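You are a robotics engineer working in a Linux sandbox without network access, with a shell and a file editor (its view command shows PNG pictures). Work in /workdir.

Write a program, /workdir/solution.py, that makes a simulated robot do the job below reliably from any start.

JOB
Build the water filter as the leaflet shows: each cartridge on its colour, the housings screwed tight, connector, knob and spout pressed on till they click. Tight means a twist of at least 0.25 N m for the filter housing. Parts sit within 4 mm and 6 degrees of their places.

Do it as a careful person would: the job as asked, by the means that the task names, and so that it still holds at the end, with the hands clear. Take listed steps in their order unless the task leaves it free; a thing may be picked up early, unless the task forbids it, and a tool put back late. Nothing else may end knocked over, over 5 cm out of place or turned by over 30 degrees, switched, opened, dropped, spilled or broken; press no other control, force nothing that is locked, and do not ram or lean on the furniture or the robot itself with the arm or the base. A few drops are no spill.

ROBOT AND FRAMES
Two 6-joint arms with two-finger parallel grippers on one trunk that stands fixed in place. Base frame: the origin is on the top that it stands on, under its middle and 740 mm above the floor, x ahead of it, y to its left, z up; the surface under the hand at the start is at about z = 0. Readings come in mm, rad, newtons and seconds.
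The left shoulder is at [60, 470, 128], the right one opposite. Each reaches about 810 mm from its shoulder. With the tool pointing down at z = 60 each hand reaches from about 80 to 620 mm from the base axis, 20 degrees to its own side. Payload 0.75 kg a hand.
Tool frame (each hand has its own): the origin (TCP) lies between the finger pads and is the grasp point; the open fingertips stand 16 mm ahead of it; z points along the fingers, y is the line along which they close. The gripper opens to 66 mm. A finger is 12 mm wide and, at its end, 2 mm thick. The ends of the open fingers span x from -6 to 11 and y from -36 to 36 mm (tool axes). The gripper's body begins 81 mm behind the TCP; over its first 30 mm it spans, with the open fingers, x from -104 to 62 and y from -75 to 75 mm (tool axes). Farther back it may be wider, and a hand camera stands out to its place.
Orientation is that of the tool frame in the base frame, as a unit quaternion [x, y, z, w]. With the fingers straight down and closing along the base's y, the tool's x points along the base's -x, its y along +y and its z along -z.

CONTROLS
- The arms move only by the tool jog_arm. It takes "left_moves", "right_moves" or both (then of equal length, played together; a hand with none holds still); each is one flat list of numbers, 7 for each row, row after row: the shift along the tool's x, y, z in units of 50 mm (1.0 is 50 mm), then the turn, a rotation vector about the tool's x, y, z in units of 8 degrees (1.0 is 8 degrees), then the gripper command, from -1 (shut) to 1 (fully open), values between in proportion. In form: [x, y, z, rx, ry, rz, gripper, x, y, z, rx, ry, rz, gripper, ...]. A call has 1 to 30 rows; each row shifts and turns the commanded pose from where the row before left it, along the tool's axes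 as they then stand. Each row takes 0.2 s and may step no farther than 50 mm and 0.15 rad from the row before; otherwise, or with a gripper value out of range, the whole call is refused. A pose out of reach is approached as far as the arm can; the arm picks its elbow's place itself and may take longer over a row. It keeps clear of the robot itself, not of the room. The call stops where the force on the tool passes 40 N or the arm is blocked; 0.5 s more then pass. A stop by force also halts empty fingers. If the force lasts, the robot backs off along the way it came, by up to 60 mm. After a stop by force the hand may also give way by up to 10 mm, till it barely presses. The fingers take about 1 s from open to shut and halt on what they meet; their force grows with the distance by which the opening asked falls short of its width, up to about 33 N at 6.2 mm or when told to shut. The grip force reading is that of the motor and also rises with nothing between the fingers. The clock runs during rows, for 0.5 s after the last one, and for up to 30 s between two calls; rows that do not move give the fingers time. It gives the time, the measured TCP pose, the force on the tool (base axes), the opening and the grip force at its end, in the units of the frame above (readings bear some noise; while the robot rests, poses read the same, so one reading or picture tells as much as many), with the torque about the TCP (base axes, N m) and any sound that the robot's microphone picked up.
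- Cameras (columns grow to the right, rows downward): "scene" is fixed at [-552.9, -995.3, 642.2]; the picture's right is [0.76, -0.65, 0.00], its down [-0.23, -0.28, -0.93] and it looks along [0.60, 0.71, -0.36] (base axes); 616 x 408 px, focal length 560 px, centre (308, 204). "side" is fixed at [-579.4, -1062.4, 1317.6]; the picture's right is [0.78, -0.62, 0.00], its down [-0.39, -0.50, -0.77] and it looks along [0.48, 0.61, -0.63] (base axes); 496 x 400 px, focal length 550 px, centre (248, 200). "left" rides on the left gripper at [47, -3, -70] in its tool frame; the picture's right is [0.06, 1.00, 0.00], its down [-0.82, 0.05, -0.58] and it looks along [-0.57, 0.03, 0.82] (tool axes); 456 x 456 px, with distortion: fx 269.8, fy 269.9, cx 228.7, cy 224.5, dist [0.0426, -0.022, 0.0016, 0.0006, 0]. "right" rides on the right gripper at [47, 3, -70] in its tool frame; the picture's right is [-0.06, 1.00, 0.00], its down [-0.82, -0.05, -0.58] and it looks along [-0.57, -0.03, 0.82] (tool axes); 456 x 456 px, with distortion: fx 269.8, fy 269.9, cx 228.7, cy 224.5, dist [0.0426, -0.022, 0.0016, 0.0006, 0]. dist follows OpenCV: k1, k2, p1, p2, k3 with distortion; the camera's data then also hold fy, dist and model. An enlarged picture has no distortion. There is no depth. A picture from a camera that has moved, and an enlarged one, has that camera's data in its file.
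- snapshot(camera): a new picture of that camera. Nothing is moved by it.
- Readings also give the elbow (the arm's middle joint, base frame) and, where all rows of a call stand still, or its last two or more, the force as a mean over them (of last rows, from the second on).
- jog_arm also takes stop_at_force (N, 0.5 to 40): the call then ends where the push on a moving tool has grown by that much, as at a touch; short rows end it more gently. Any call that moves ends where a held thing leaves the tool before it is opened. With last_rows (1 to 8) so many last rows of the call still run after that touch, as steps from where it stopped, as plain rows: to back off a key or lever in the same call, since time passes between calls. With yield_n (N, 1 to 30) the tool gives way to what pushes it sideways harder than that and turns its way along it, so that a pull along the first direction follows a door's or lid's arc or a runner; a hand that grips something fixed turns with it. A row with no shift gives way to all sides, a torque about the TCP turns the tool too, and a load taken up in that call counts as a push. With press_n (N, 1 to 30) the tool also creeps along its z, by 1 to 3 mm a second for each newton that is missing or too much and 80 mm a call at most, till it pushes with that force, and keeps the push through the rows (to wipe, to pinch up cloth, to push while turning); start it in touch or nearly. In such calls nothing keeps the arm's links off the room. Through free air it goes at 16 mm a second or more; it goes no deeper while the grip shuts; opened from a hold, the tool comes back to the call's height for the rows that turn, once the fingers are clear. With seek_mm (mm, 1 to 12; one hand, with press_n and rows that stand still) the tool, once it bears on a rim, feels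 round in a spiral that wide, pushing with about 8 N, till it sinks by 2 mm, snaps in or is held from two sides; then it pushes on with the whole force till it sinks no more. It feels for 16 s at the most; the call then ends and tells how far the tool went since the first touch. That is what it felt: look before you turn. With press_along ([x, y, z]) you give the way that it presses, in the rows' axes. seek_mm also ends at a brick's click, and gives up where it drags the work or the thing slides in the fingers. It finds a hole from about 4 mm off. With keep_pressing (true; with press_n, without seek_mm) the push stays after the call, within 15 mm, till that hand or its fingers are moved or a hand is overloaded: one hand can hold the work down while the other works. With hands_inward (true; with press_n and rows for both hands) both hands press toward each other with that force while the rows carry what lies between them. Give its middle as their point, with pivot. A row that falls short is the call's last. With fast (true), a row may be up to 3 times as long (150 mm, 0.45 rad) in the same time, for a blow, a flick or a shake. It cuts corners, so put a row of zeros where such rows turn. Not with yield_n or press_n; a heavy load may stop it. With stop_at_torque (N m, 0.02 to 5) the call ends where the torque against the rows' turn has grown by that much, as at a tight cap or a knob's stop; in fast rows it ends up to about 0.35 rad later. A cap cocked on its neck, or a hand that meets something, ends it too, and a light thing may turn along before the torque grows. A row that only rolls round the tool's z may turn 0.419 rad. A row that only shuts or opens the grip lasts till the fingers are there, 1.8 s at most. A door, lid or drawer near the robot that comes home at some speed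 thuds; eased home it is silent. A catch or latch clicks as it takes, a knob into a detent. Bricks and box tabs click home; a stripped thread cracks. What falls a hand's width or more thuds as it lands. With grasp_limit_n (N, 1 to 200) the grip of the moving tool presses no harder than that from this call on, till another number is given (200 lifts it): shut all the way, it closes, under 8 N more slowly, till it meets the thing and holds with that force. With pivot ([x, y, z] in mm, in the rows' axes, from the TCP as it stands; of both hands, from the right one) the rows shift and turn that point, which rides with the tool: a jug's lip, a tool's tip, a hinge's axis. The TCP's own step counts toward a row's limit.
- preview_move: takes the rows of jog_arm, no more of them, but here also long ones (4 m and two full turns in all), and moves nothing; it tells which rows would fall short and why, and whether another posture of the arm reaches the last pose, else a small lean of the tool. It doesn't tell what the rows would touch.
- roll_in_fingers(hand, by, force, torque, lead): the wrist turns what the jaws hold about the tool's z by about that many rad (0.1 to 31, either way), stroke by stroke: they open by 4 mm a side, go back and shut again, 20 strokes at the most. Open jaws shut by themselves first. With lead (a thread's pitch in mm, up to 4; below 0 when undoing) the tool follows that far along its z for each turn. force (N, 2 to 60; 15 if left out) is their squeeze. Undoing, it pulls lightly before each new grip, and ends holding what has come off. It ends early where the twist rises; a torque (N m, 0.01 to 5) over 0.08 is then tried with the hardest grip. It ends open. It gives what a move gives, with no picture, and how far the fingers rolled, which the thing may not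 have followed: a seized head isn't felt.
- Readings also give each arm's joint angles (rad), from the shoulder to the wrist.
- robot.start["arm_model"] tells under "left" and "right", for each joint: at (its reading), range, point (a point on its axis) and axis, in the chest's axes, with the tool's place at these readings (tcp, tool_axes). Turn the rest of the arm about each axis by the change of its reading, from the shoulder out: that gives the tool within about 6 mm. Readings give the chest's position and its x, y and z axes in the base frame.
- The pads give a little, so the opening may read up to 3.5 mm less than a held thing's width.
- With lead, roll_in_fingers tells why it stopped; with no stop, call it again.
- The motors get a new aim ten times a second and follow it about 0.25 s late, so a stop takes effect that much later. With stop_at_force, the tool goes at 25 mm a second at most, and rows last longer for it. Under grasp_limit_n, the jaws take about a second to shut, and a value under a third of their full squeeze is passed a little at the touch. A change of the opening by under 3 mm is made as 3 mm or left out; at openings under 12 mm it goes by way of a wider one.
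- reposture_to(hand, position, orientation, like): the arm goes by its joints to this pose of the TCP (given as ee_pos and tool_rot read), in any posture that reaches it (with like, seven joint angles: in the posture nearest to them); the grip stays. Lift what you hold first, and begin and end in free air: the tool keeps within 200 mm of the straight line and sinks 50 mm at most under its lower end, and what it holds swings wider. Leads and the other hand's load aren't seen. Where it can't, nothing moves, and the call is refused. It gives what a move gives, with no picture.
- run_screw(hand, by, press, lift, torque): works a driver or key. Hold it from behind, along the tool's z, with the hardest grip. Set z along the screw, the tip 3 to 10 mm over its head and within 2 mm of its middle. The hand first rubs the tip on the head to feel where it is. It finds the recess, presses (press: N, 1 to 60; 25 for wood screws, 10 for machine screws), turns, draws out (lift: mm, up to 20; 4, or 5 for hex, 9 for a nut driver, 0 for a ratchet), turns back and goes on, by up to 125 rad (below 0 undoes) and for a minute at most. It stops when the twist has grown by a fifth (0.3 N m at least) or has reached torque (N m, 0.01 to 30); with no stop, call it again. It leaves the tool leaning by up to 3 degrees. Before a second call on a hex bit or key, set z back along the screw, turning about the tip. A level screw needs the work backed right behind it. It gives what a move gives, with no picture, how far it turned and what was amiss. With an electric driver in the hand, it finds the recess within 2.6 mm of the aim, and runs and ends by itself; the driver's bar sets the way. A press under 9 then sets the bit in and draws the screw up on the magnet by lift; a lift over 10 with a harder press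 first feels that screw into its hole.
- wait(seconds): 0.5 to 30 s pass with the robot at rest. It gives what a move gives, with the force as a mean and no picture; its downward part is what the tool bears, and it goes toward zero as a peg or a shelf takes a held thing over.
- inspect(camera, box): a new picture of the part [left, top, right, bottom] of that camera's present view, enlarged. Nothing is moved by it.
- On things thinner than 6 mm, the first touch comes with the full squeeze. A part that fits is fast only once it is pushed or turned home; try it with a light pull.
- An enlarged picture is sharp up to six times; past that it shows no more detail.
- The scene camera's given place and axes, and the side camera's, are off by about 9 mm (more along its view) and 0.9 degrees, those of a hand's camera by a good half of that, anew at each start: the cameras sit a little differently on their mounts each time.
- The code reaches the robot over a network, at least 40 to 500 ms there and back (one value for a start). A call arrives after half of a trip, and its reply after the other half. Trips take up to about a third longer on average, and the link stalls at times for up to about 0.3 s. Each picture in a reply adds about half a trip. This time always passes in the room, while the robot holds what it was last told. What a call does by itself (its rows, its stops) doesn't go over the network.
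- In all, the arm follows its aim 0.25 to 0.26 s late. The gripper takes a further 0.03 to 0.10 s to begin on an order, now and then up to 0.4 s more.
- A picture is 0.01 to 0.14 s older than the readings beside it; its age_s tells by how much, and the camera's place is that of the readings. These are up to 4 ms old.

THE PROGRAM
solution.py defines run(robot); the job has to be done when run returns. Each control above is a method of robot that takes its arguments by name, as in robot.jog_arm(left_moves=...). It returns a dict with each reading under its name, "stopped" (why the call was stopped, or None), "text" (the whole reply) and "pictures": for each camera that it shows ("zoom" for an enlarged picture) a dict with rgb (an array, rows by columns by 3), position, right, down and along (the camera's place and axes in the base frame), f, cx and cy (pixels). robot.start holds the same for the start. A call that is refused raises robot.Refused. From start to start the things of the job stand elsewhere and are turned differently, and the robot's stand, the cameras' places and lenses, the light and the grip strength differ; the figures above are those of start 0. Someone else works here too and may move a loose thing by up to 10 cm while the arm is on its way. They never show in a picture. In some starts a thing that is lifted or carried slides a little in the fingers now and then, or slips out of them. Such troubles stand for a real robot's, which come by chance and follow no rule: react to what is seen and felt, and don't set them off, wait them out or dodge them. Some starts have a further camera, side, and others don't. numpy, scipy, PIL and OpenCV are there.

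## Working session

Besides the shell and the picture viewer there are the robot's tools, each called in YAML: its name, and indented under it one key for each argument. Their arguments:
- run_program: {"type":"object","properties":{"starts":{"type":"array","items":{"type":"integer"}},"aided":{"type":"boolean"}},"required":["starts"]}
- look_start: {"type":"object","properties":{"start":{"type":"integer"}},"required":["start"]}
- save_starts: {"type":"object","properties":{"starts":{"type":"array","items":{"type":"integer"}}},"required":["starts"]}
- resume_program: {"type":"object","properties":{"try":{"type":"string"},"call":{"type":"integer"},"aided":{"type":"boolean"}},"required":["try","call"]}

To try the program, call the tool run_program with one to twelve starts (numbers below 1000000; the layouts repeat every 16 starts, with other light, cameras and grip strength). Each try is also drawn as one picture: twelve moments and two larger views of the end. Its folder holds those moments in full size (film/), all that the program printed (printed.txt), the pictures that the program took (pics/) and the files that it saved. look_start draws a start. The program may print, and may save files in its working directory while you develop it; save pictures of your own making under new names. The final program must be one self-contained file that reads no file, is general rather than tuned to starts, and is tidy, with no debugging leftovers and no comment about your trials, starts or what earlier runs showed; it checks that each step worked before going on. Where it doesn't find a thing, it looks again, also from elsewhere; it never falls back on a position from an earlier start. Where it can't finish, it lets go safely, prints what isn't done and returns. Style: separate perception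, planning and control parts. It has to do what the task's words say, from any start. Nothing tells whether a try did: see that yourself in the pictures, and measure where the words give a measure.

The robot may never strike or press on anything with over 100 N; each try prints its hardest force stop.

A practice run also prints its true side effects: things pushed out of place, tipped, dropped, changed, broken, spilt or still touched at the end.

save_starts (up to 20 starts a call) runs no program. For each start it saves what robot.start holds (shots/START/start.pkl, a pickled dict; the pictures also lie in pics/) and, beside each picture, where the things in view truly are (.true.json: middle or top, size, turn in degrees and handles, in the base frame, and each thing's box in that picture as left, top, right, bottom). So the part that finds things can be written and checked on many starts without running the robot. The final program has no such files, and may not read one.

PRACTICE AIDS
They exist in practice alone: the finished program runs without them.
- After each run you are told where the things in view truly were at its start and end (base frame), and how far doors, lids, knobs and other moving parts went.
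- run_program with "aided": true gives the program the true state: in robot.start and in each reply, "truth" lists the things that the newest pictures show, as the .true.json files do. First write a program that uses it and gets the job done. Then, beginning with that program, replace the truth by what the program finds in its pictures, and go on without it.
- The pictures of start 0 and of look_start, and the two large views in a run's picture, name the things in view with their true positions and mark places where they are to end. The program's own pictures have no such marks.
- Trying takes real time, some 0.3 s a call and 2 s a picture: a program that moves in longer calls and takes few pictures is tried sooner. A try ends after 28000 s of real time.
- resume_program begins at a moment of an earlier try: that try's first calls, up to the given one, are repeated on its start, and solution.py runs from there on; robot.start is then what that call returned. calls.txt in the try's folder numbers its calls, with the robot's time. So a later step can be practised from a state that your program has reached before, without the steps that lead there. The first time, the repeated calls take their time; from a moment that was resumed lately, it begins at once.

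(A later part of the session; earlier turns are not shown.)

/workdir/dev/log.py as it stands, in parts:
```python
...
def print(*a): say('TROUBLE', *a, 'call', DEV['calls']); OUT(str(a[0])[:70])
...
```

```bash
cd /workdir; cat dev/log.py dev/t16.py dev/t17.py dev/t12.py dev/t_lay.py dev/common.py dev/replay.py
```

```text
# ---------------- practice only: logging, checkpoints
import pickle, time, base64, traceback
np.set_printoptions(precision=1, suppress=True, linewidth=250)
T0 = time.time()
DEV = dict(calls=0, truth={}, trace=open('trace.txt', 'w'), views=[], last=None, pics=0, t=0)
import builtins
OUT = builtins.print
def note(*a): OUT(*a, file=DEV['trace'], flush=True)
def say(*a): note('!', *a)
def print(*a): say('TROUBLE', *a, 'call', DEV['calls']); OUT(str(a[0])[:70])
class Counting:
    def __init__(s, r): s.r = r; s.start = r.start; s.Refused = r.Refused
    def __getattr__(s, name):
        f = getattr(s.r, name)
        def call(**kw):
            DEV['calls'] += 1
            try: rep = f(**kw)
            except s.r.Refused as e: say('REFUSED', name, str(e)[:200]); raise
            DEV['t'] = rep.get('t', DEV['t']); DEV['last'] = rep
            if rep.get('pictures'): DEV['truth'] = rep.get('truth') or []; DEV['pics'] += 1
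            if rep.get('stopped'): say('  STOPPED', name, rep['stopped'], 'call', DEV['calls'])
            if rep.get('heard'): say('  HEARD', rep['heard'], 'call', DEV['calls'])
            if name == 'roll_in_fingers': say('  rolled', rep.get('fingers rolled'), rep.get('strokes'))
            return rep
        return call
def truth_near(name, p):
    t = [x for x in DEV['truth'] if x['name'] == name]
    return min(t, key=lambda x: np.linalg.norm(np.array(x['centre']) - p)) if t else None
def tstr(name, p):
    t = truth_near(name, p)
    return '' if not t else 'TRUE %s y%.0f t%s z%s' % (np.array(t['centre']), t['yaw'], t['tilt'], t['foot_top_z'])
_as_view = Arm.as_view
def as_view(self, p):
    v = _as_view(self, p); v.number = len(DEV['views'])
    DEV['views'].append(dict(side=self.side, pic={k: (cv2.imencode('.png', np.ascontiguousarray(p[k]))[1] if k == 'rgb' else p[k]) for k in p}, joints=v.joints, opening=v.opening, call=DEV['calls'], truth=DEV['truth']))
    return v
Arm.as_view = as_view
def scene_state(S):
    return dict(things=[(t.kind.name, t.pose.copy()) for t in S.things], mounted=[(STEPS.index(k), t.pose[2, 3]) for k, t in S.mounted.items()],
                fences=[(s.frame, s.half) for s in S.fences])
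def load_state(l): return l and (l.kind.name, l.grip.tool, l.grip.width, l.pose.copy())
def fitstr(): return ' '.join('%.2f/%.2f/%d' % (f.score, f.likeness, f.count) for f in DEV['fits'][:7])
def wrap_tracker(name):
    fn = globals()[name]
    def w(scene, *a):
        DEV['fits'] = []
        view = a[1] if name == 'track' else a[0]
        obj = a[0] if name == 'track' else a[1] if name == 'track_load' else scene.base
        before = obj.pose.copy()
        DEV['views'][view.number].setdefault('uses', []).append((name, scene_state(scene), scene.things.index(obj) if name == 'track' else load_state(a[1]), a[2] if len(a) > 2 else None))
        r = fn(scene, *a)
        d = difference(obj.pose, before)
        p = view.tool @ obj.pose if name == 'track_load' else obj.pose
        mid = carry(p, obj.kind.middle if 'base' not in name else [0, 0, 29])
        (note if r else say)('   %s #%d %s %s d%s r%s at %s %s' % (name, view.number, r, fitstr(), d[:3], d[3:] / DEG, mid, tstr(obj.kind.name, mid)))
        return r
    globals()[name] = w
for _n in ('track', 'track_base', 'track_load', 'refind_base'): wrap_tracker(_n)
_seated_pose = seated_pose
def seated_pose(scene, step, views, height):
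    if not views: return _seated_pose(scene, step, views, height)
    DEV['views'][views[0].number].setdefault('uses', []).append(('seated', scene_state(scene), STEPS.index(step), height)); DEV['fits'] = []
    o = _seated_pose(scene, step, views, height); p = carry(scene.base.pose @ step.pose(height), step.kind.middle)
    m = [f.merit for f in DEV['fits']]
    say('  seated #%d %s %.2f vs %.2f' % (views[0].number, is_seated(o), m[0], max(m[1:])), *(() if o is None else (o[:3, 3], turn_vector(o[:3, :3]) / DEG)), tstr(step.kind.name, p))
    return o
_fit_shape = fit_shape
def fit_shape(*a, **k):
    f = _fit_shape(*a, **k); DEV.setdefault('fits', []).append(f); return f
_roll = Arm.roll
def roll(self, to, pace, **k):
    try: _roll(self, to, pace, **k)
    finally: note('      %d roll to %.2f pace %.2f q6 %.2f twist %.2f f%s at %s w%.1f' % (DEV['calls'], to, pace, self.joints[5], -np.array(DEV['last'][self.side + '_wrist_torque']) @ self.tool[:3, 2], self.force, self.tool[:3, 3], self.opening))
Arm.roll = roll
_step = Stroke.step
def step_(self, advance, is_guided=False):
    try: _step(self, advance, is_guided)
    finally:
        a = self.arm; f = a.force; lat = f - self.along * (f @ self.along)
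        lag = (carry(a.linkage.true_tool(a.aim), self.point) - carry(a.tool, self.point)) @ self.along
        note('      %d adv%.1f left%.1f off%.1f tw%.1f push%.0f(%.0f) lag%.1f lat%.0f w%.1f' % (DEV['calls'], advance, self.left, np.linalg.norm(self.aside), np.linalg.norm(difference(self.goal, a.tool)[3:]) / DEG, self.push, -f @ self.along, lag, np.linalg.norm(lat), a.opening))
Stroke.step = step_
def wrap_method(cls, name):
    fn = getattr(cls, name)
    def w(self, *a, **k):
        note('  >', name, DEV['calls'])
        r = fn(self, *a, **k)
        if name == 'pick': say('  picked w%.1f grip %.1f' % (self.arm.opening, DEV['last'][self.arm.side + '_gripper_force']))
        if name == 'enter': say('  enter', r, 'left %.1f push %.0f' % (a[1].left, a[1].push), 'call', DEV['calls'])
        return r
    setattr(cls, name, w)
for _n in ('approach', 'pick', 'hover', 'release', 'set_down', 'insert', 'enter', 'tighten', 'recover'): wrap_method(Job, _n)
_plan_step = plan_step
def plan_step(linkages, scene, step, failures):
    tr = _plan_step(linkages, scene, step, failures)
    say(' plan %s at %s %s slope %.0f cost %.1f' % (step.kind.name, tr.thing.middle[:2].round(), 'LR'[linkages.index(tr.linkage)], np.degrees(np.arcsin(-tr.grip.tool[2, 2])), tr.cost),
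        '' if tr.table_pose is None else 'STAGE %s' % tr.table_pose[:3, 3])
    return tr
KINDS = {k.name: k for k in [BASE, RING, BOARD, HOLDER, HOUSING, CONNECTOR, KNOB, SPOUT, LEAFLET, *CARTRIDGES.values()]}
def save(job, index):
    c = job.cell
    st = dict(index=index, calls=DEV['calls'], scene=scene_state(c.scene), arm=c.arms.index(job.arm), parked=[a in c.parked for a in c.arms],
              arms=[dict(errors=a.linkage.errors, mount=a.linkage.mount, aim=a.aim, known=a.aim_is_known, jaws=a.jaws) for a in c.arms])
    pickle.dump(st, open('ck%02d.pkl' % index, 'wb'))
def restore(job, st):
    c = job.cell; S = c.scene
    for a, d, p in zip(c.arms, st['arms'], st['parked']):
        a.linkage.errors, a.linkage.mount, a.linkage.calibrated = d['errors'], d['mount'], True
        a.aim, a.aim_is_known, a.jaws = d['aim'], d['known'], d['jaws']
        if p: c.parked.add(a)
    for n, p in st['scene']['things']:
        if n == BASE.name: S.base.pose = p; S.things.append(S.base)
        else: S.things.append(Thing(KINDS[n], p))
    for k, (n, p) in enumerate(st['scene']['mounted']): S.mount(STEPS[k], p[2, 3]) if isinstance(n, str) else S.mount(STEPS[n], p)
    S.fences = [Solid(f, h, BLACK) for f, h in st['scene']['fences']]
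    job.arm = c.arms[st['arm']]; DEV['calls'] += st['calls']
def dev_run(robot, checkpoint=None, steps=None):
    robot = Counting(robot); job = None
    try:
        if checkpoint: robot.start = robot.wait(seconds=0.5)
        job = Job(robot); first = 0
        if checkpoint:
            st = pickle.loads(base64.b64decode(checkpoint)); restore(job, st); first = st['index']
        else:
            job.cell.survey(); S = job.scene
            say('surveyed %.0fs' % (time.time() - T0), 'missing', [k.name for k in KINDS.values() if k is not BASE and S.missing(k) > 0], 'base', S.base.pose[:2, 3], round(heading(S.base.pose) / DEG))
        for i in (steps if steps is not None else range(first, len(STEPS))):
            save(job, i); say('STEP %d call %d t %.0f real %.0f' % (i, DEV['calls'], DEV['t'], time.time() - T0))
            job.do(STEPS[i])
        save(job, i + 1); say('END call %d t %.0f real %.0f' % (DEV['calls'], DEV['t'], time.time() - T0))
        OUT('DONE', 'calls', DEV['calls'], 'real %.0f' % (time.time() - T0))
    except Trouble as e:
        say('GIVEN UP', e); OUT('GIVEN UP', e, 'call', DEV['calls'])
    except Exception:
        say('call', DEV['calls'], traceback.format_exc()); OUT(traceback.format_exc()[-300:])
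    try: job.finish()
    except Exception: say('call', DEV['calls'], traceback.format_exc()); OUT(traceback.format_exc()[-300:])
    if job: pickle.dump(dict(views=DEV['views'], arms={a.side: (a.linkage.errors, a.linkage.mount) for a in job.cell.arms}), open('views.pkl', 'wb'))
exec(open('common.py').read()); from t_lay import ALL
for s in map(int,sys.argv[1:]):
    d=survey_dir(s)
    if not d: continue
    K,V,B=load_survey(d); S=load_scene(s); S.fence_off(); t=time.time(); out=[]; L=list(K.values())
    if s==10: S.things.append(Thing(HOUSING,flat(274,-211,100*DEG)@HOUSING.rests[0].pose))
    sp=S.of_kind(SPOUT)[0]; T=[x for x in ALL[s] if x['name']=='filter spout'][0]; sp.pose=flat(*sp.pose[:2,3],(T['yaw']-90)*DEG,4)@about(1,2.7*DEG)
    for i,step in enumerate(STEPS):
        kind=step.kind
        if i not in eval(os.environ.get('ST','range(12)')): S.things.remove(S.of_kind(kind)[0]); S.mount(step,step.home); continue
        for k in range(3):
            try: tr=plan_step(L,S,step,[])
            except Trouble: out.append(kind.name.split()[-1][:3]+':NONE'); tr=Transfer(0,S.of_kind(kind)[0]); break
            out.append('%s:%s%.0f/%.1f'%(kind.name.split()[-1][:3],'LR'[L.index(tr.linkage)]+'f'*int(tr.grip.tool[2,0]>.01),np.degrees(np.arcsin(-tr.grip.tool[2,2])),tr.cost)+('' if tr.table_pose is None else '>(%.0f,%.0f,%.0f)'%(*tr.table_pose[:2,3],tr.table_pose[2,2])))
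            if tr.table_pose is None: break
            tr.thing.pose=tr.table_pose
        S.things.remove(tr.thing); S.mount(step,step.home)
    print(s,'%.0fs'%(time.time()-t),' '.join(out),flush=True)
exec(open('/workdir/dev/replay.py').read())
def load_ck(run,i):
    st=pickle.load(open(glob.glob(f'/workdir/runs/{run}*')[0]+'/ck%02d.pkl'%i,'rb')); L=[]
    for side,a in zip(SHOULDERS,st['arms']):
        k=Linkage(side,a['mount']); k.errors=a['errors']; k.calibrated=True; L.append(k)
    return st,L,mkscene(st['scene'])
if __name__=='__main__' and sys.argv[0].endswith('t17.py'):
    st,L,S=load_ck('036',10); print(st['parked'],[a['aim'] for a in st['arms']])
    tr=plan_step(L,S,STEPS[10],[]); goal=tr.linkage.readings_for(tr.thing.pose@tr.turn@tr.grip.tool@shift(z=-STANDOFF))
    print(goal, L[0].true_tool(goal))
    for k,(a,b) in ((1,(st['arms'][1]['aim'],parking_posture(L[1]))),(0,(st['arms'][0]['aim'],goal))):
        o=1-k; ob=S.obstacles()+arm_hull(L[o],parking_posture(L[o])); balls=hand_balls(66)
        print(k,clearances(L[k],np.array([a,b]),balls,ob),clearances(L[k],np.array([a,b]),hand_balls(37),ob))
        try: print(len(plan_route(L[k],a,b,balls,ob)))
        except Trouble as e: print(e)
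    for h in (0,150,210,280,350,420):
        q=raised(L[0],goal,h); print(h,q,L[0].true_tool(q)[:3,3],np.minimum(*clearances(L[0],between(L[0],[goal,q],18,.14),balls,ob)).round())
        print(np.minimum(*clearances(L[0],between(L[0],[q,raised(L[0],a,h)],18,.14),balls,ob)).round())
exec(open('common.py').read()); from t_lay import ALL
_acc=Scene.accept
def accept(self,found):
    n=len(self.things); r=_acc(self,found)
    for t in self.things[n:]: t.merit=[f.merit for k,f in found if f.pose is t.pose][0]
    return r
Scene.accept=accept
for s in map(int,sys.argv[1:]):
    d=survey_dir(s)
    if not d: continue
    K,V,B=load_survey(d); S=Scene(); S.base.pose=B; S.things.append(S.base); t=time.time(); S.explore(V); out=[]
    for th in S.things[1:]:
        if th.kind is LEAFLET: continue
        truth=[x for x in ALL[s] if x['name']==th.kind.name]
        m=th.middle if th.kind is not SPOUT else carry(th.pose,[30,0,80])
        e=min([np.linalg.norm((m-x['centre'])[:2]) for x in truth],default=-1)
        out.append('%s%s %.0f/%.2f'%('!!' if e>16 else '',th.kind.name.split()[-1][:4] if 'cart' not in th.kind.name else th.kind.name[:3],e,getattr(th,'merit',0)))
        if th.kind is SPOUT: out[-1]+=' y%.0f t%.1f'%(wrap(heading(th.pose)-(truth[0]['yaw']-90)*DEG)/DEG,angle_between(th.pose[:3,2],UP)/DEG)
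    print(s,'%.0fs'%(time.time()-t),', '.join(out),'MISSING',[k.name for ks in SEARCH_ORDER for k in ks if S.missing(k)>0],flush=True)
    pickle.dump([(th.kind.name,th.pose) for th in S.things],open(f'/tmp/scene{s}.pkl','wb'))
import json,glob,numpy as np,pickle
ALL={}
for s in range(16):
    d={}
    for f in sorted(glob.glob(f'/workdir/shots/{s}/pics/*.true.json')):
        x=json.load(open(f))
        for t in (x if isinstance(x,list) else x['things']): d[(t['name'],tuple(t['centre']))]=t
    ALL[s]=list(d.values())
if __name__=='__main__':
  for s in range(16):
    st=pickle.load(open(f'/workdir/shots/{s}/start.pkl','rb'))
    print(s,'L',np.round(st['left_ee_pos']),'R',np.round(st['right_ee_pos']),list(st['pictures']))
    ab={'filter base':'BASE','sealing ring':'r','filter housing':'H','hose connector':'con','flow knob':'knob','filter spout':'spout','sediment cartridge':'cY','carbon cartridge':'cK','mineral cartridge':'cB'}
    print('   ',' '.join(f"{ab[t['name']]}({t['centre'][0]:.0f},{t['centre'][1]:.0f}"+(f",{t['yaw']:.0f}" if ab[t['name']] in('BASE','H','con','spout') else '')+(f",t{t['tilt']}" if ab[t['name']] in('H','con') and t['tilt']!=90 else '')+")" for t in sorted(ALL[s],key=lambda t:t['name']) if t['name'] in ab))
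    print('    other:',' '.join(f"{t['name']}({t['centre'][0]:.0f},{t['centre'][1]:.0f})" for t in ALL[s] if t['name'] not in ab))
import pickle,json,glob,time,os,sys
for f in sorted(glob.glob('/workdir/src/*.py')): exec(compile(open(f).read(),f,'exec'))
np.set_printoptions(precision=2,suppress=True,linewidth=200)
def grid(ims,n,name='/tmp/m.png'):
    ims=list(ims); ims+=[0*ims[0]]*(-len(ims)%n)
    cv2.imwrite(name,np.vstack([np.hstack(ims[i:i+n]) for i in range(0,len(ims),n)])[...,::-1])
def draw(view,solids,M,others=(),scale=1,im=None,mask=False):
    if im is None:
        im=view.rgb.copy()
        if mask: im[~view.clear]=im[~view.clear]//2+np.uint8([0,0,90])
        im=cv2.resize(im,None,fx=scale,fy=scale,interpolation=cv2.INTER_CUBIC)
    E=expected_edges(view,placed(solids,M),list(others))
    if E is not None:
        s=max(1,view.focal[0]/350); off,w=match_edges(view,E,1.5*s)
        for u,r,c in zip(E.pixels,off/s,w):
            cv2.circle(im,tuple(np.int32(((u+.5)*scale-.5)*16)),12,(0,255,0) if abs(r)<1 and c>.3 else (255,0,255),-1,cv2.LINE_AA,4)
    return im
def loadpic(f):
    p=json.load(open(f[:-4]+'.json')); p['rgb']=cv2.imread(f)[...,::-1].copy(); return p
MOUNT={'left':pose(turn(np.array([-28.05,-26.47,83.67])*DEG),[47.3,-2.8,-70.4]),'right':pose(turn(np.array([-26.86,-28.56,90.25])*DEG),[47.3,2.85,-69.55])}
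def load_survey(d):
    D=pickle.load(open(d+'/survey.pkl','rb')); K={}
    for side in SHOULDERS:
        K[side]=Linkage(side,D['mounts'][side]); K[side].errors=D['errors'][side]; K[side].calibrated=True
    return K,[View(p,K[side],j,o) for side,p,j,o in D['log']],D['base']
def survey_dir(s): return ([d for d in sorted(glob.glob(f'../runs/0*_start{s}')) if os.path.exists(d+'/survey.pkl')] or [None])[-1]
KINDS={k.name:k for k in [BASE,RING,BOARD,HOLDER,HOUSING,CONNECTOR,KNOB,SPOUT,LEAFLET,*CARTRIDGES.values()]}
def load_scene(s):
    S=Scene()
    for n,p in pickle.load(open(f'/tmp/scene{s}.pkl','rb')): S.things.append(Thing(KINDS[n],p))
    S.base=S.things[0]; return S
def crop(v,im,p,r,scale):
    c=(v.project(p)*scale).astype(int); c=np.clip(c,0,im.shape[0]); im=cv2.copyMakeBorder(im,r,r,r,r,cv2.BORDER_CONSTANT); return im[c[1]:c[1]+2*r,c[0]:c[0]+2*r]
exec(open('/workdir/dev/common.py').read())
def load_run(name):
    d=glob.glob(f'/workdir/runs/{name}*')[0]; D=pickle.load(open(d+'/views.pkl','rb')); K={}
    for side,(e,m) in D['arms'].items():
        K[side]=Linkage(side,m); K[side].errors=e; K[side].calibrated=True
    return D['views'],K
def mkview(r,K):
    p=dict(r['pic']); p['rgb']=cv2.imdecode(p['rgb'],1); return View(p,K[r['side']],r['joints'],r['opening'])
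def mkscene(st):
    S=Scene()
    for n,p in st['things']:
        if n==BASE.name: S.base.pose=p.copy(); S.things.append(S.base)
        else: S.things.append(Thing(KINDS[n],p.copy()))
    for k,(n,p) in enumerate(st['mounted']): S.mount(STEPS[k],p[2,3]) if isinstance(n,str) else S.mount(STEPS[n],p)
    S.fences=[Solid(f,h,BLACK) for f,h in st['fences']]
    return S
def mkload(l): return l and Load(KINDS[l[0]],Grip(l[1],l[2],0),l[3].copy())
def replay(r,K,verbose=True):
    v=mkview(r,K); im=v.rgb.copy(); im[~v.clear]=im[~v.clear]//2+np.uint8([0,0,50]); out=[]
    for name,st,a,b in r.get('uses',[]):
        S=mkscene(st)
        if name=='track': t=S.things[a]; ok=track(S,t,v,b); draw(v,t.kind.shape,t.pose,S.shapes(t),im=im)
        elif name=='seated':
            step=STEPS[a]; o=seated_pose(S,step,[v],b); ok=is_seated(o); draw(v,step.kind.shape,S.base.pose@step.pose(b)@(np.eye(4) if o is None else o),S.shapes(),im=im)
        else:
            l=mkload(a); held=placed(l.kind.shape,v.tool@l.pose) if l else []
            if name=='track_load': ok=track_load(S,v,l); draw(v,l.kind.shape,v.tool@l.pose,S.shapes(),im=im)
            else:
                ok=track_base(S,v,l,b) if name=='track_base' else refind_base(S,v,l); draw(v,S.base.kind.shape,S.base.pose,S.shapes(S.base)+held,im=im)
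        out.append((name,ok))
    if verbose: print(out)
    return im
if __name__=='__main__' and sys.argv[0].endswith('replay.py'):
    R,K=load_run(sys.argv[1]); ims=[]
    for n in map(int,sys.argv[2:]):
        im=cv2.resize(replay(R[n],K),(456,456)); cv2.putText(im,'#%d'%n,(4,18),0,.6,(255,255,0),2); ims.append(im)
    grid(ims,min(3,len(ims)) if len(ims)!=4 else 2)
```

```bash
cd /workdir; cat src/d_fitting.py src/f_finding.py src/e_calibration.py
```

```text
# ======================================================================
# Perception: fitting shapes to the edges in pictures
# ======================================================================

# How much thicker or thinner than its model a thing may look, which mustn't be taken for a change of distance.
SWELLING = 0.15


def picture_pose(picture):
    u, _, vt = np.linalg.svd(np.c_[picture["right"], picture["down"], picture["along"]])
    return pose(u @ vt, picture["position"])


class View:
    """A picture of a hand camera, with the readings at which it was taken."""

    def __init__(self, picture, linkage, joints, opening):
        self.linkage, self.joints, self.opening = linkage, joints, opening
        self.focal = np.array([picture["f"], picture.get("fy", picture["f"])])
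        self.centre = np.array([picture["cx"], picture["cy"]]) - 0.5
        self.lens = np.array(picture.get("dist", np.zeros(5)))
        self.rgb = np.asarray(picture["rgb"], np.uint8)
        self.size = np.array(self.rgb.shape[1::-1])
        self.image = cv2.GaussianBlur(self.rgb.astype(np.float32), (0, 0), 0.7)
        self.locate()

    def locate(self):
        """Place the camera, and mask the fingers, by the arm's present calibration."""
        self.tool = self.linkage.true_tool(self.joints)
        self.pose = self.tool @ self.linkage.camera_mount()
        self.from_world = inverse(self.pose)
        fingers = np.zeros(self.rgb.shape[:2], np.uint8)
        for side, k in itertools.product((1, -1), range(len(FINGER_SECTIONS) - 1)):
            corners = carry(self.tool, finger_corners(self.opening, side, FINGER_SECTIONS[k:k + 2]))
            cv2.fillConvexPoly(fingers, cv2.convexHull(self.project(corners).round().astype(np.int32)), 1)
        rim = self.focal[0] * (0.012 if self.linkage.calibrated else 0.09)
        self.clear = cv2.distanceTransform(1 - fingers, cv2.DIST_L2, 3) > rim

    def pixels(self, points):
        """Pixels of points given in the camera's frame."""
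        x = points[..., :2] / np.maximum(points[..., 2:], 1.0)
        k1, k2, p1, p2, _ = self.lens
        near = np.clip(x, -1, 1)
        r2, xy = (near ** 2).sum(-1, keepdims=True), near[..., :1] * near[..., 1:]
        x = x * (1 + k1 * r2 + k2 * r2 ** 2) + 2 * xy * [p1, p2] + (r2 + 2 * near ** 2) * [p2, p1]
        return np.clip(x * self.focal + self.centre, -2e4, 2e4)

    def project(self, points):
        return self.pixels(carry(self.from_world, points))

    def shows(self, pixels, border=2):
        inside = ((pixels >= border) & (pixels <= self.size - 1 - border)).all(-1)
        at = np.clip(pixels.round().astype(int), 0, self.size - 1)
        return inside & self.clear[at[..., 1], at[..., 0]]

    def meets_table(self, rays):
        ways = rays @ self.pose[:3, :3].T
        x = self.pose[0, 3] + ways[:, 0] * self.pose[2, 3] / np.maximum(-ways[:, 2], 1e-6)
        return (ways[:, 2] < -0.1) & (x > -70) & (x < 730)

    def sample(self, pixels, image=None):
        image = self.image if image is None else image
        at = pixels.astype(np.float32)
        return cv2.remap(image, at[..., 0], at[..., 1], cv2.INTER_LINEAR, borderMode=cv2.BORDER_REPLICATE)


def outline(solid, step):
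    """Points and tangents along the edges of a solid that is given in the camera's frame."""
    eye, half = -solid.frame[:3, 3] @ solid.frame[:3, :3], solid.half
    points, tangents = [np.zeros((0, 3))], [np.zeros((0, 3))]

    def add_line(a, b):
        n = max(1, int(np.linalg.norm(b - a) / step))
        points.append(a + (b - a) * (np.arange(n)[:, None] + 0.5) / n)
        tangents.append(np.tile(unit(b - a), (n, 1)))

    if not solid.is_round:
        for axis, i, j in itertools.product(range(3), (1, -1), (1, -1)):
            add_line(half * np.roll([-1, i, j], axis), half * np.roll([1, i, j], axis))
    else:
        for radius, z in itertools.product((solid.radius, solid.bore), (-half[2], half[2])):
            if radius and solid.rims:
                points.append(circle(radius, z, max(8, int(2 * np.pi * radius / step))))
                tangents.append(points[-1][:, [1, 0, 2]] * [-1, 1, 0] / radius)
        away = np.hypot(eye[0], eye[1])
        for side in (1, -1) if away > solid.radius else ():
            a = np.arctan2(eye[1], eye[0]) + side * np.arccos(solid.radius / away)
            foot = solid.radius * np.array([np.cos(a), np.sin(a), 0])
            add_line(foot - half[2] * UP, foot + half[2] * UP)
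    return carry(solid.frame, np.vstack(points)), np.vstack(tangents) @ solid.frame[:3, :3].T


@dataclass
class Edges:
    """Edge points that a view should show, with the change of colour along their outward normals."""
    points: np.ndarray
    pixels: np.ndarray
    normals: np.ndarray
    contrast: np.ndarray
    shiny: np.ndarray


def in_front_of(others, rays):
    """Those of the solids (camera frame) that any of the rays may meet."""
    if not others:
        return []
    centres = np.array([s.frame[:3, 3] for s in others])
    sizes = np.array([np.linalg.norm(s.half) for s in others])
    along = np.maximum(centres @ rays.T, 0).max(1)
    return [s for s, met in zip(others, (centres ** 2).sum(1) - along ** 2 < (sizes + 3) ** 2) if met]


def telling_colour(a, b):
    """The mix of channels that tells the colours a from b, even with one of them in shadow."""
    brighter = np.log(np.linalg.norm(a, axis=1, keepdims=True) / np.linalg.norm(b, axis=1, keepdims=True))
    return unit(a) - unit(b) + unit(unit(a) + unit(b)) * (brighter - np.clip(brighter, -0.3, 0.3))


def expected_edges(view, solids, others, most=260):
    """The visible edges of the solids (base frame) among the others; None if there are too few."""
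    solids, others = placed(solids, view.from_world), placed(others, view.from_world)
    span = 2 * max(np.linalg.norm(s.half) for s in solids)
    spacing = [max(min(5 * np.linalg.norm(s.frame[:3, 3]) / view.focal[0], span / 16), span / 120) for s in solids]
    outlines = [outline(s, step) for s, step in zip(solids, spacing)]
    points, tangents = map(np.vstack, zip(*outlines))
    owner = np.repeat(np.arange(len(solids)), [len(p) for p, _ in outlines])
    keep = np.flatnonzero((points[:, 2] > 20) & view.shows(view.pixels(points), 3))
    if len(keep) < 12:
        return None
    keep = keep[::1 + len(keep) // (4 * most)]
    points, tangents, owner = points[keep], tangents[keep], owner[keep]
    depth = np.linalg.norm(points, axis=1)
    across = unit(np.cross(points, tangents)) * depth[:, None] / 1500
    scene = solids + in_front_of(others, unit(points))
    rays = unit(np.vstack([points + across, points - across]))
    hit, which = cast(scene, rays)
    which[(which < 0) & ~view.meets_table(rays)] = -2
    hit, which = hit.reshape(2, -1), which.reshape(2, -1)
    colours = np.array([ANY_COLOUR if s.colour in CHANGEFUL else s.colour for s in scene] + [ANY_COLOUR, TABLE], float)
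    contrast = telling_colour(*colours[which])
    alike = np.linalg.norm(contrast, axis=1) < 0.08
    stands_out = np.abs(np.minimum(hit[0], 1e4) - np.minimum(hit[1], 1e4)) > 8
    own = which == owner
    keep = np.where(own, np.abs(hit - depth) < 5, hit > depth - 0.6).all(0)
    keep &= (own[0] != own[1]) & (stands_out | ~alike)
    if keep.sum() < 10:
        return None
    contrast[alike] = np.nan
    outward = np.where(own[0], -1, 1)[:, None]
    points, tangents, across, contrast = (a[keep] for a in (points, tangents, outward * across, outward * contrast))
    pixels = view.pixels(points)
    normals = unit(view.pixels(points + 0.1 * tangents) - pixels)[:, ::-1] * [-1, 1]
    normals *= np.sign(((view.pixels(points + across) - pixels) * normals).sum(1))[:, None]
    return Edges(points, pixels, normals, unit(contrast), np.isnan(colours[owner[keep], :1]))


def match_edges(view, edges, reach):
    """For each expected edge point: how many pixels off the picture has it, and how clearly."""
    offsets = np.linspace(-1, 1, 33) * (reach + 1)
    lines = edges.pixels[:, None] + offsets[:, None] * edges.normals[:, None]
    ahead, behind = (view.sample(lines + side * edges.normals[:, None]) for side in (1, -1))
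    change = ahead - behind
    unsigned = np.isnan(edges.contrast[:, :1])
    strength = np.where(unsigned, np.linalg.norm(change, axis=2),
                        np.einsum("nkc,nc->nk", change, np.nan_to_num(edges.contrast)))
    peak = view.shows(lines)
    peak[:, 1:-1] &= (strength[:, 1:-1] >= strength[:, :-2]) & (strength[:, 1:-1] > strength[:, 2:])
    clarity = peak * np.clip((strength / ((ahead + behind).mean(2) / 2 + 30) - 0.04) / 0.14, 0, 1)
    # Highlights on chrome are stronger than its outline, so there the outermost clear edge counts.
    farther_out = np.maximum.accumulate(clarity[:, :1:-1], 1)[:, ::-1]
    merit = np.where(edges.shiny, clarity[:, 1:-1] * (1 - 0.8 * farther_out),
                     np.sqrt(np.maximum(peak * strength, 0))[:, 1:-1]) * np.exp(-0.5 * (offsets[1:-1] / reach) ** 2)
    i, j = np.arange(len(merit)), merit.argmax(1) + 1
    a, b, c = strength[i, j - 1], strength[i, j], strength[i, j + 1]
    fraction = 0.5 * np.clip((a - c) / np.minimum(a - 2 * b + c, -1e-6), -1, 1)
    return offsets[j] + fraction * (offsets[1] - offsets[0]), clarity[i, j]


def edge_slopes(view, edges, centre):
    """Pixels that the edges move for a shift of the shape, a turn about the centre (base axes) and a swelling."""
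    moved = view.pixels(edges.points[:, None] + 0.01 * view.from_world[:3, :3].T) - edges.pixels[:, None]
    slopes = np.einsum("nkc,nc->nk", moved, edges.normals) / 0.01
    return np.c_[slopes, np.cross(carry(view.pose, edges.points) - centre, slopes), np.linalg.norm(slopes, axis=1)]


@dataclass
class Fit:
    pose: np.ndarray
    score: float = 0.0
    count: int = 0
    information: np.ndarray = field(default_factory=lambda: np.zeros((6, 6)))
    likeness: float = 0.0

    @property
    def merit(self):
        return self.score * max(self.likeness, 0.0)


def slack(shift_mm, turn_deg, axes=np.eye(3), pivot=(0, 0, 0)):
    """Information matrix of a guess that may be off by so much along and about the axes.

    The turns are about the pivot, which is given from the guess's origin.
    """
    spread = np.r_[np.broadcast_to(shift_mm, 3), np.broadcast_to(turn_deg, 3) * DEG]
    at_pivot = np.eye(6)
    at_pivot[:3, 3:] = np.cross(np.eye(3), pivot).T
    local = np.kron(np.eye(2), axes.T) @ at_pivot / spread[:, None]
    return local.T @ local


def keep_depth(view, point, frame, spread):
    """Information matrix that keeps a point of the thing in that frame at its distance from the camera."""
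    return slack((50, 50, spread), 90, swing(UP, unit(point - view.pose[:3, 3])), point - frame[:3, 3])


def fit_shape(views, solids, guess, prior, others=(), reaches=(7, 4, 2, 1.5)):
    """Move the shape from the guess till its edges lie on those of the views.

    The reaches, in pixels of an unenlarged picture, say how far to search in each round.
    """
    result = Fit(guess)
    for reach in reaches:
        found = []
        for view in views:
            edges = expected_edges(view, placed(solids, result.pose), others)
            if edges is not None:
                scale = max(1.0, view.focal[0] / 350)
                off, clarity = match_edges(view, edges, reach * scale)
                found.append(np.c_[edge_slopes(view, edges, result.pose[:3, 3]) / scale, off / scale, clarity])
        if not found:
            return Fit(guess)
        found = np.vstack(found)
        slopes, off, clarity = found[:, :7], found[:, 7], found[:, 8]
        pull, step = np.r_[prior @ difference(guess, result.pose), 0], np.zeros(7)
        for width in reach / np.array([1, 1.5, 2, 3]):
            weights = clarity / (1 + ((off - slopes @ step) / width) ** 2) ** 2
            weights *= min(1.0, 150 * len(views) / len(off)) / max(1.0, width) ** 2
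            information = (slopes.T * weights) @ slopes
            step = np.linalg.solve(information + block_diag(prior, SWELLING ** -2), (slopes.T * weights) @ off + pull)
        score = np.mean(clarity * (np.abs(off - slopes @ step) < 1))
        result = Fit(nudged(result.pose, step[:6]), score, len(off), information[:6, :6])
    return result


# ======================================================================
# Perception: finding things
# ======================================================================

CELL = 3.0
WHOLE_TABLE = np.array([[-30, -660], [690, 690]])


def colour_features(rgb):
    """Brightness and two colour differences, such that light and colour cast only add to them."""
    r, g, b = np.moveaxis(np.log(np.asarray(rgb, np.float32) + 25), -1, 0)
    return np.stack([(r + g + b) / 3, 0.9 * (r - g), 0.7 * (b - (r + g) / 2)], -1)


def covered(view, solids):
    """Mask of the pixels that the solids take up."""
    mask = np.zeros(view.rgb.shape[:2], np.uint8)
    for s in solids:
        if s.is_round:
            corners = np.vstack([circle(s.radius + 1, z) for z in (-s.half[2], s.half[2])])
        else:
            corners = lattice(*(np.linspace(-h, h, 5) for h in s.half + 1))
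        points = carry(view.from_world @ s.frame, corners)
        points = points[points[:, 2] > 10]
        if len(points):
            cv2.fillConvexPoly(mask, cv2.convexHull(view.pixels(points).round().astype(np.int32)), 1)
    return mask


def overhead(views, level, region, known):
    """The plane at that height as the views show it, the bare table being zero."""
    xs, ys = (np.arange(low, high, CELL) for low, high in region.T)
    cells = np.stack([*np.meshgrid(xs, ys, indexing="ij"), np.full((len(xs), len(ys)), level)], -1)
    total, weight = np.zeros(cells.shape, np.float32), np.zeros(cells.shape[:2], np.float32)
    for view in views:
        pixels = view.project(cells)
        seen = view.shows(pixels)
        if seen.sum() > 50:
            seen &= view.sample(pixels, covered(view, known)) == 0
        if seen.sum() <= 50:
            continue
        features = colour_features(view.sample(pixels))
        share = seen * (300 / np.linalg.norm(cells - view.pose[:3, 3], axis=-1)) ** 4
        total += share[..., None] * (features - np.median(features[seen], 0))
        weight += share
    return cells, total / np.maximum(weight, 1e-6)[..., None]


def solid_features(solids, which):
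    return colour_features(np.array([s.colour for s in solids] + [TABLE])[which])


def template(kind, frame):
    """The thing seen from above, with a mask of it and a margin around it."""
    steps = np.arange(-int(kind.size / 2 / CELL) - 6, int(kind.size / 2 / CELL) + 7) * CELL
    rays = unit(lattice(steps, steps, -4000))
    lowered = shift(z=-4000) @ frame
    _, which = cast(placed(kind.shape, lowered), rays)
    inside = (cast(placed(kind.hull, lowered), rays)[1] >= 0).reshape(len(steps), -1)
    mask = cv2.distanceTransform((~inside).astype(np.uint8), cv2.DIST_L2, 3) < np.clip(kind.size / 4, 9, 18) / CELL
    features = solid_features(kind.shape, which).reshape(*mask.shape, 3)
    return cv2.GaussianBlur(features, (0, 0), 0.8), mask.astype(np.float32)


def resemblance(picture, features, mask, yaw):
    """Correlation of the picture with the turned template, at each cell; faint contrast counts less."""
    middle = (len(mask) - 1) / 2
    turning = cv2.getRotationMatrix2D((middle, middle), yaw / DEG, 1)
    mask = cv2.warpAffine(mask, turning, mask.shape)
    features = cv2.warpAffine(features, turning, mask.shape, borderMode=cv2.BORDER_REPLICATE)
    features -= np.einsum("ijc,ij->c", features, mask) / mask.sum()
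    energy = np.einsum("ijc,ijc,ij", features, features, mask)

    def summed(image, kernel):
        return cv2.filter2D(image, -1, kernel, borderType=cv2.BORDER_CONSTANT)

    agreement = sum(summed(picture[..., c], features[..., c] * mask) for c in range(3))
    variance = summed((picture ** 2).sum(-1), mask) - (summed(picture, mask) ** 2).sum(-1) / mask.sum()
    return agreement / np.sqrt(energy * (np.maximum(variance, 0) + 0.25 * energy))


def guesses(kind, rest, views, region, known, count):
    """The poses in which the thing best matches the view from above."""
    margin = kind.size / 2 + 18
    cells, picture = overhead(views, rest.level, region + [[-margin], [margin]], known)
    features, mask = template(kind, rest.pose)
    yaws = np.arange(0, 360, 15 if kind.size < 130 else 7.5) * DEG if rest.has_heading else [0.0]
    scores = np.array([resemblance(picture, features, mask, yaw) for yaw in yaws])
    best = scores.max(0) * ((cells[..., :2] >= region[0]) & (cells[..., :2] <= region[1])).all(-1)
    found = []
    while len(found) < count and best.max() > 0.25:
        i, j = np.unravel_index(best.argmax(), best.shape)
        found.append(flat(*cells[i, j, :2], yaws[scores[:, i, j].argmax()]))
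        best[np.linalg.norm(cells - cells[i, j], axis=-1) < min(kind.size / 2, 45)] = 0
    turns = np.arange(0, 360, 180 if kind.size > 70 else 45) * DEG if rest.has_heading else [0.0]
    return [place @ about(2, angle) @ rest.pose for place in found for angle in turns]


def likeness(view, solids, others):
    """Correlation between the colours that the view shows on and around the solids, and those expected."""
    solids, others = placed(solids, view.from_world), placed(others, view.from_world)
    corners = np.vstack([carry(s.frame, lattice(*np.outer(s.half, [-1, 1]))) for s in solids])
    spots = np.clip(corners[:, :2] / np.maximum(corners[:, 2:], 10), -1, 1)
    low, high = spots.min(0), spots.max(0)
    rays = unit(lattice(*np.linspace(low - (high - low) / 6, high + (high - low) / 6, 36).T, 1))
    scene = solids + in_front_of(others, rays)
    _, which = cast(scene, rays)
    own = (which >= 0) & (which < len(solids))
    pixels = view.pixels(100 * rays)
    near = cv2.dilate(own.reshape(36, 36).astype(np.uint8), np.ones((9, 9))).ravel() > 0
    use = near & view.shows(pixels)
    if (use & own).sum() < 12:
        return 0.0
    expected, seen = solid_features(scene, which[use]), colour_features(view.sample(pixels[use][None])[0])
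    expected, seen = expected - expected.mean(0), seen - seen.mean(0)
    energy = (expected ** 2).sum() + 1e-6
    return (expected * seen).sum() / np.sqrt(energy * ((seen ** 2).sum() + 0.1 * energy))


def views_of(kind, frame, views, others, count=3):
    """The views that show the thing best: whole, large and not hidden."""
    points = carry(frame, surface_points(kind.hull))
    merits = []
    for view in views:
        local = carry(view.from_world, points)
        shown = view.shows(view.pixels(local)) & (local[:, 2] > 20)
        if others and shown.any():
            shown &= cast(placed(others, view.from_world), unit(local))[0] > np.linalg.norm(local, axis=1) - 15
        merits.append((shown.mean() > 0.25) * shown.mean() ** 2 * view.focal[0] / np.linalg.norm(local.mean(0)))
    return [views[k] for k in np.argsort(merits)[::-1][:count] if merits[k] > 0]


def surface_points(solids):
    """Points spread through the solids, a little under their surface."""
    def section(s):
        if s.is_round:
            return np.vstack([circle((s.radius + s.bore) / 2, 0, 3) * bool(s.bore), circle(0.88 * s.radius, 0, 8)])
        return lattice(*np.outer(s.half[:2], [-0.85, 0, 0.85]), 0)

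    return np.vstack([carry(s.frame, section(s) + z * s.half[2] * UP) for s in solids for z in (-0.9, 0, 0.9)])


def resting_slack(kind, frame, shift_mm):
    """How far a thing that rests on something may be from the pose."""
    upright_and_round = kind.is_round and abs(frame[2, 2]) > 0.9
    return slack((shift_mm, shift_mm, 1.5), (0.4, 0.4, 0.01 if upright_and_round else shift_mm * 1.5),
                 pivot=frame[:3, :3] @ kind.middle)


def judge(kind, views, guess, prior, others, reaches=(7, 4, 2, 1.5)):
    """Fit the thing from the guess, and rate the fit by its edges and its colours."""
    result = fit_shape(views, kind.shape, guess, prior, others, reaches)
    if result.count:
        result.likeness = np.mean([likeness(view, placed(kind.shape, result.pose), others) for view in views])
    if kind is SPOUT:
        # Chrome takes its colours from what is around it.
        result.likeness = (result.likeness + 0.6) / 2
    return result


def candidates(kind, views, others, hiding, region, count):
    """Fits of the kind, in all its ways to rest, within the region."""
    fits = []
    for rest in kind.rests:
        for guess in guesses(kind, rest, views, region, hiding, count):
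            best_views = views_of(kind, guess, views, others)
            if best_views:
                fits.append(judge(kind, best_views, guess, resting_slack(kind, guess, 6), others))
    return fits


def spot_base(view, expected=None):
    """The best fit of the base in one view of an arm that may be well off its readings."""
    wide = (14, 10, 7, 4, 2, 1.5)
    fits = [Fit(expected)] if expected is None else [judge(BASE, [view], expected, slack(12, 3), FURNITURE, wide)]
    if fits[0].score < 0.68:
        region = WHOLE_TABLE if expected is None else expected[:2, 3] + [[-70], [70]]
        fits += [judge(BASE, [view], guess, slack(20, (5, 5, 8)), FURNITURE, wide)
                 for guess in guesses(BASE, BASE.rests[0], [view], region, FURNITURE, 2)
                 if expected is None or guess[:3, 0] @ expected[:3, 0] > 0.9]
    return max(fits, key=lambda fit: fit.merit * min(fit.count / 140, 1))


# ======================================================================
# Perception: calibrating the arms on the filter base
# ======================================================================


class Calibration:
    """Finds the errors of both arms, and the base's place, from how the base appears to the hands."""

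    def __init__(self, linkages):
        self.linkages = list(linkages)
        self.sightings = {linkage: [] for linkage in self.linkages}
        self.base = None

    def begin(self, views):
        """Find the base in the view that shows it best, and then in the others."""
        sightings = []
        for view in views:
            fit = spot_base(view)
            sightings.append((fit.merit * min(fit.count / 140, 1), view, fit))
            if sightings[-1][0] > 0.55:
                break
        merit, best_view, fit = max(sightings, key=lambda sighting: sighting[0])
        if merit < 0.3:
            raise Trouble("the base isn't to be seen")
        self.base = fit.pose
        self.add(best_view, fit)
        for view in views:
            if view is not best_view:
                self.use(view)

    def use(self, view):
        """Improve the calibration by the view, if that shows the base clearly."""
        view.locate()
        if view.shows(view.project(carry(self.base, SLAB_TOP * UP))):
            fit = spot_base(view, self.base)
            if fit.score > 0.6 and fit.likeness > 0.35 and fit.count > 80:
                self.add(view, fit)

    def add(self, view, fit):
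        into_camera = np.kron(np.eye(2), view.from_world[:3, :3])
        covariance = np.linalg.inv(into_camera @ fit.information @ into_camera.T + slack(50, 20))
        covariance += np.linalg.inv(slack(0.2, 0.06))
        weights = np.linalg.cholesky(np.linalg.inv(covariance)).T
        self.sightings[view.linkage].append((view.joints, view.from_world @ fit.pose, weights))
        self.solve()

    def misfits(self, linkage, base):
        joints, seen, weights = map(np.array, zip(*self.sightings[linkage]))
        predicted = inverse(linkage.true_tool(joints) @ linkage.camera_mount()) @ base
        turns = turn_vector(predicted[:, :3, :3] @ seen[:, :3, :3].transpose(0, 2, 1))
        return np.einsum("nij,nj->ni", weights, np.c_[predicted[:, :3, 3] - seen[:, :3, 3], turns])

    def solve(self):
        arms = [linkage for linkage in self.linkages if self.sightings[linkage]]

        def residuals(x):
            self.base = flat(x[0], x[1], x[2] * DEG)
            out = [x[3:]]
            for linkage, errors in zip(arms, x[3:].reshape(len(arms), -1)):
                linkage.errors = linkage.EXPECTED + errors * linkage.SPREAD
                misfit = self.misfits(linkage, self.base)
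                out.append((misfit / (1 + (misfit ** 2).sum(1, keepdims=True) / 20) ** 0.4).ravel())
            return np.concatenate(out)

        start = [self.base[:2, 3], [heading(self.base) / DEG]] + [(k.errors - k.EXPECTED) / k.SPREAD for k in arms]
        residuals(least_squares(residuals, np.concatenate(start), ftol=1e-3, max_nfev=12).x)
```

```bash
cd /workdir/dev; python3 t_lay.py | grep -v other | cut -c1-330; ls /tmp/scene*.pkl; ls ../runs | tail -8
```

```text
0 L [294. 398. 277.] R [ 396. -470.  203.] ['scene', 'right', 'left', 'side']
    cK(190,375) BASE(147,206,28) H(141,-276,56) H(233,10,174) H(308,-140,174) spout(430,-269,-19) knob(130,-153) con(466,70,80) cB(499,523) r(269,399) r(359,397) r(449,395) cY(238,536)
1 L [287.  27. 258.] R [ 341. -241.  231.] ['scene', 'right', 'left', 'side']
    cK(199,410) BASE(295,-50,-90) H(411,-209,127) H(100,-170,165) H(513,-409,-176) spout(384,-392,-25) knob(155,-328) con(260,-320,161) cB(162,17) r(172,287) r(259,264) r(345,240) cY(437,168)
2 L [338. 388. 269.] R [ 396. -469.  204.] ['scene', 'right', 'left', 'side']
    cK(136,337) BASE(305,135,-91) H(90,-292,-5) H(252,-118,179) H(441,132,58) spout(356,-307,-37) knob(114,-72) con(456,-20,131) cB(295,511) r(254,406) r(344,404) r(434,403) cY(433,301)
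3 L [298. 189. 250.] R [342. -85. 229.] ['scene', 'right', 'left', 'side']
    cK(131,250) BASE(295,50,-90) H(233,-371,-117) H(446,-166,78) H(430,106,121) spout(504,-369,-41) knob(457,-64) con(209,-84,137) cB(446,275) r(184,354) r(274,350) r(364,345) cY(458,473)
4 L [339.  98. 258.] R [ 302. -183.  255.] ['scene', 'right', 'left', 'side']
    cK(373,195) BASE(229,16,-92) H(227,-268,-24) H(243,-390,167) H(79,-208,142) spout(421,-422,-45) knob(325,-129) con(325,-49,-135) cB(347,105) r(139,297) r(229,296) r(319,296) cY(285,429)
5 L [362. 293. 258.] R [288. -34. 274.] ['scene', 'right', 'left', 'side']
    cK(460,81) BASE(238,85,48) H(247,-386,-150) H(384,-185,20) H(190,-168,-96) spout(322,-324,-30) knob(468,-380) con(460,-311,-59) cB(148,316) r(261,341) r(351,328) r(440,316) cY(210,469)
6 L [311. 168. 230.] R [ 336. -108.  230.] ['scene', 'right', 'left', 'side']
    cK(306,398) BASE(312,49,-94) H(106,-252,-17) H(141,-47,-105) H(428,-298,29) spout(319,-308,-35) knob(431,37) con(353,-232,2) cB(374,435) r(269,300) r(359,299) r(449,298) cY(180,370)
7 L [301. 186. 288.] R [284. -51. 254.] ['scene', 'right', 'left', 'side']
    cK(325,453) BASE(277,73,-91) H(392,-128,56) H(385,61,-81) H(529,-133,171) spout(379,-327,-34) knob(191,-323) con(372,-202,150) cB(239,400) r(219,319) r(309,323) r(399,326) cY(426,185)
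8 L [343.  80. 252.] R [ 314. -160.  230.] ['scene', 'right', 'left', 'side']
    cK(334,339) BASE(275,-35,-90) H(230,-432,90) H(431,-211,156) H(428,-73,154) spout(478,-480,-57) knob(123,-238) con(186,-201,-97) cB(462,37) r(315,235) r(404,232) r(494,230) cY(369,24)
9 L [312. 166. 275.] R [344. -75. 228.] ['scene', 'right', 'left', 'side']
    cK(418,423) BASE(211,67,-121) H(387,-414,156) H(201,-201,132) H(164,-336,130) spout(384,-317,-22) knob(444,-29) con(491,-270,76) cB(293,453) r(226,325) r(316,332) r(406,340) cY(528,416)
10 L [300. 292. 343.] R [348. -57. 228.] ['scene', 'right', 'left', 'side']
    cK(586,433) BASE(283,106,-85) H(274,-211,100) H(450,-45,-145) H(447,68,100) spout(491,-248,-24) knob(87,-191) con(178,-82,112) cB(66,217) r(251,359) r(341,356) r(431,353) cY(306,529)
11 L [363. 352. 307.] R [288. -10. 228.] ['scene', 'right', 'left', 'side']
    cK(243,506) BASE(372,157,80) H(207,-228,-13) H(209,-90,122) H(332,-118,147) spout(404,-296,-33) knob(177,118) con(137,-266,-141) cB(171,609) r(231,420) r(321,414) r(411,407) cY(524,461)
12 L [320. 456. 346.] R [ 395. -470.  203.] ['scene', 'right', 'left', 'side']
    cK(195,539) BASE(127,200,23) H(201,-14,-76,t0) H(517,-124,83) H(393,116,-176) spout(355,-88,-41) knob(92,29) con(160,-58,21) cB(182,399) r(279,456) r(369,453) r(459,449) cY(444,588)
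13 L [346. 235. 263.] R [340. -95. 229.] ['scene', 'right', 'left', 'side']
    cK(246,420) BASE(278,-19,-87) H(468,-291,-134) H(105,-306,20) H(116,-138,179) spout(327,-325,-19) knob(232,-443) con(380,-94,-149) cB(167,377) r(159,254) r(248,244) r(338,234) cY(397,448)
14 L [312. 164. 230.] R [ 328. -131.  229.] ['scene', 'right', 'left', 'side']
    cK(474,366) BASE(153,-58,96) H(311,-256,-76) H(430,-130,-7) H(335,-38,144) spout(478,-469,-11) knob(387,-212) con(401,-398,-110) cB(312,415) r(166,224) r(252,252) r(337,280) cY(363,104)
15 L [312. 166. 230.] R [ 333. -117.  229.] ['scene', 'right', 'left', 'side']
    cK(545,422) BASE(183,61,92) H(53,-208,-158) H(273,-271,-36) H(96,-317,-19) spout(422,-285,-39) knob(331,-115) con(495,-215,145) cB(379,127) r(195,366) r(283,350) r(372,334) cY(343,201)
/tmp/scene0.pkl
/tmp/scene1.pkl
/tmp/scene10.pkl
/tmp/scene11.pkl
/tmp/scene12.pkl
/tmp/scene13.pkl
/tmp/scene15.pkl
/tmp/scene2.pkl
/tmp/scene3.pkl
/tmp/scene4.pkl
/tmp/scene5.pkl
/tmp/scene6.pkl
/tmp/scene7.pkl
/tmp/scene8.pkl
/tmp/scene9.pkl
031_start9
032_start3
033_start3
034_start3
035_start3
036_start3
037_start3
038_start3
```

```bash
cd /workdir; ls pics | head -50; ls runs | head -60 | tr '\n' ' '; find . -iname "*leaf*" | head; ls /tmp/*.png | head -50
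```

```text
002_start3 003_start7 004_start3 005_start3 006_start3 007_start19 007_start3 007_start6 008_start3 008_start8 009_start3 010_start8 011_start3 012_start3 013_start3 014_start3 015_start3 016_start3 017_start3 018_start3 019_start3 020_start3 021_start3 022_start3 023_start3 024_start3 025_start3 026_start3 027_start3 027_start6 028_start3 029_start0 029_start1 030_start2 030_start3 030_start4 030_start5 030_start6 030_start7 030_start8 031_start10 031_start11 031_start12 031_start13 031_start14 031_start15 031_start9 032_start3 033_start3 034_start3 035_start3 036_start3 037_start3 038_start3 /tmp/m.png
/tmp/m0.png
/tmp/m1.png
/tmp/m2.png
/tmp/m8.png
/tmp/m_scene0.png
/tmp/m_scene1.png
/tmp/m_scene2.png
/tmp/m_scene3.png
/tmp/m_side0.png
/tmp/m_side1.png
/tmp/m_side2.png
/tmp/m_side3.png
/tmp/n.png
```

```bash
cd /workdir; ls runs/002_start3 runs/002_start3/pics | head -60; ls runs/003_start7/pics | head -30; ls start0/pics
```

```text
runs/002_start3:
pics

runs/002_start3/pics:
000_left.json
000_left.png
000_right.json
000_right.png
000_scene.json
000_scene.png
000_side.json
000_side.png
000_left.json
000_left.png
000_right.json
000_right.png
000_scene.json
000_scene.png
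000_side.json
000_side.png
001_zoom.json
001_zoom.png
002_zoom.json
002_zoom.png
003_zoom.json
003_zoom.png
004_zoom.json
004_zoom.png
005_zoom.json
005_zoom.png
006_zoom.json
006_zoom.png
007_zoom.json
007_zoom.png
008_zoom.json
008_zoom.png
000_left.json
000_left.png
000_right.json
000_right.png
000_scene.json
000_scene.png
000_side.json
000_side.png
```

View /workdir/start0/pics/000_side.png

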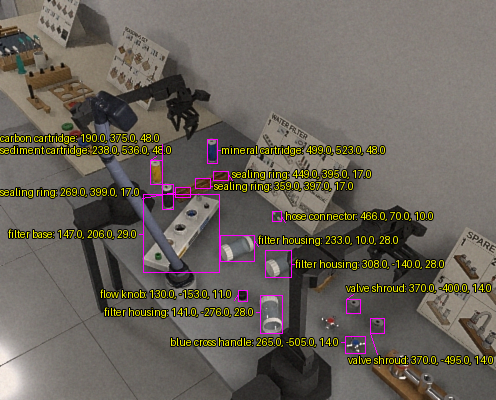

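```bash
cd /workdir; for r in 004_start3 005_start3 006_start3; do echo $r; ls runs/$r/pics | grep png | tr '\n' ' '; echo; done; python3 - <<'E'
import cv2,glob,numpy as np
fs=sorted(glob.glob('runs/004_start3/pics/*zoom.png'))[:12]
ims=[cv2.resize(cv2.imread(f),(300,300)) for f in fs]
ims+= [0*ims[0]]*(-len(ims)%4)
cv2.imwrite('/tmp/m.png',np.vstack([np.hstack(ims[i:i+4]) for i in range(0,len(ims),4)]))
print(fs)
E
```

```text
004_start3
000_left.png 000_right.png 000_scene.png 000_side.png 057_left.png 058_zoom.png 062_left.png 063_zoom.png 066_left.png 067_zoom.png 071_left.png 072_zoom.png 076_left.png 077_zoom.png 080_left.png 081_zoom.png 
005_start3
000_left.png 000_right.png 000_scene.png 000_side.png 006_right.png 007_zoom.png 012_right.png 013_zoom.png 018_right.png 019_zoom.png 
006_start3
000_left.png 000_right.png 000_scene.png 000_side.png 003_right.png 004_zoom.png 007_right.png 008_zoom.png 010_right.png 011_zoom.png 013_right.png 014_zoom.png 017_right.png 018_zoom.png 020_right.png 021_zoom.png 024_right.png 025_zoom.png 027_right.png 028_zoom.png 030_right.png 031_zoom.png 
['runs/004_start3/pics/058_zoom.png', 'runs/004_start3/pics/063_zoom.png', 'runs/004_start3/pics/067_zoom.png', 'runs/004_start3/pics/072_zoom.png', 'runs/004_start3/pics/077_zoom.png', 'runs/004_start3/pics/081_zoom.png']
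```

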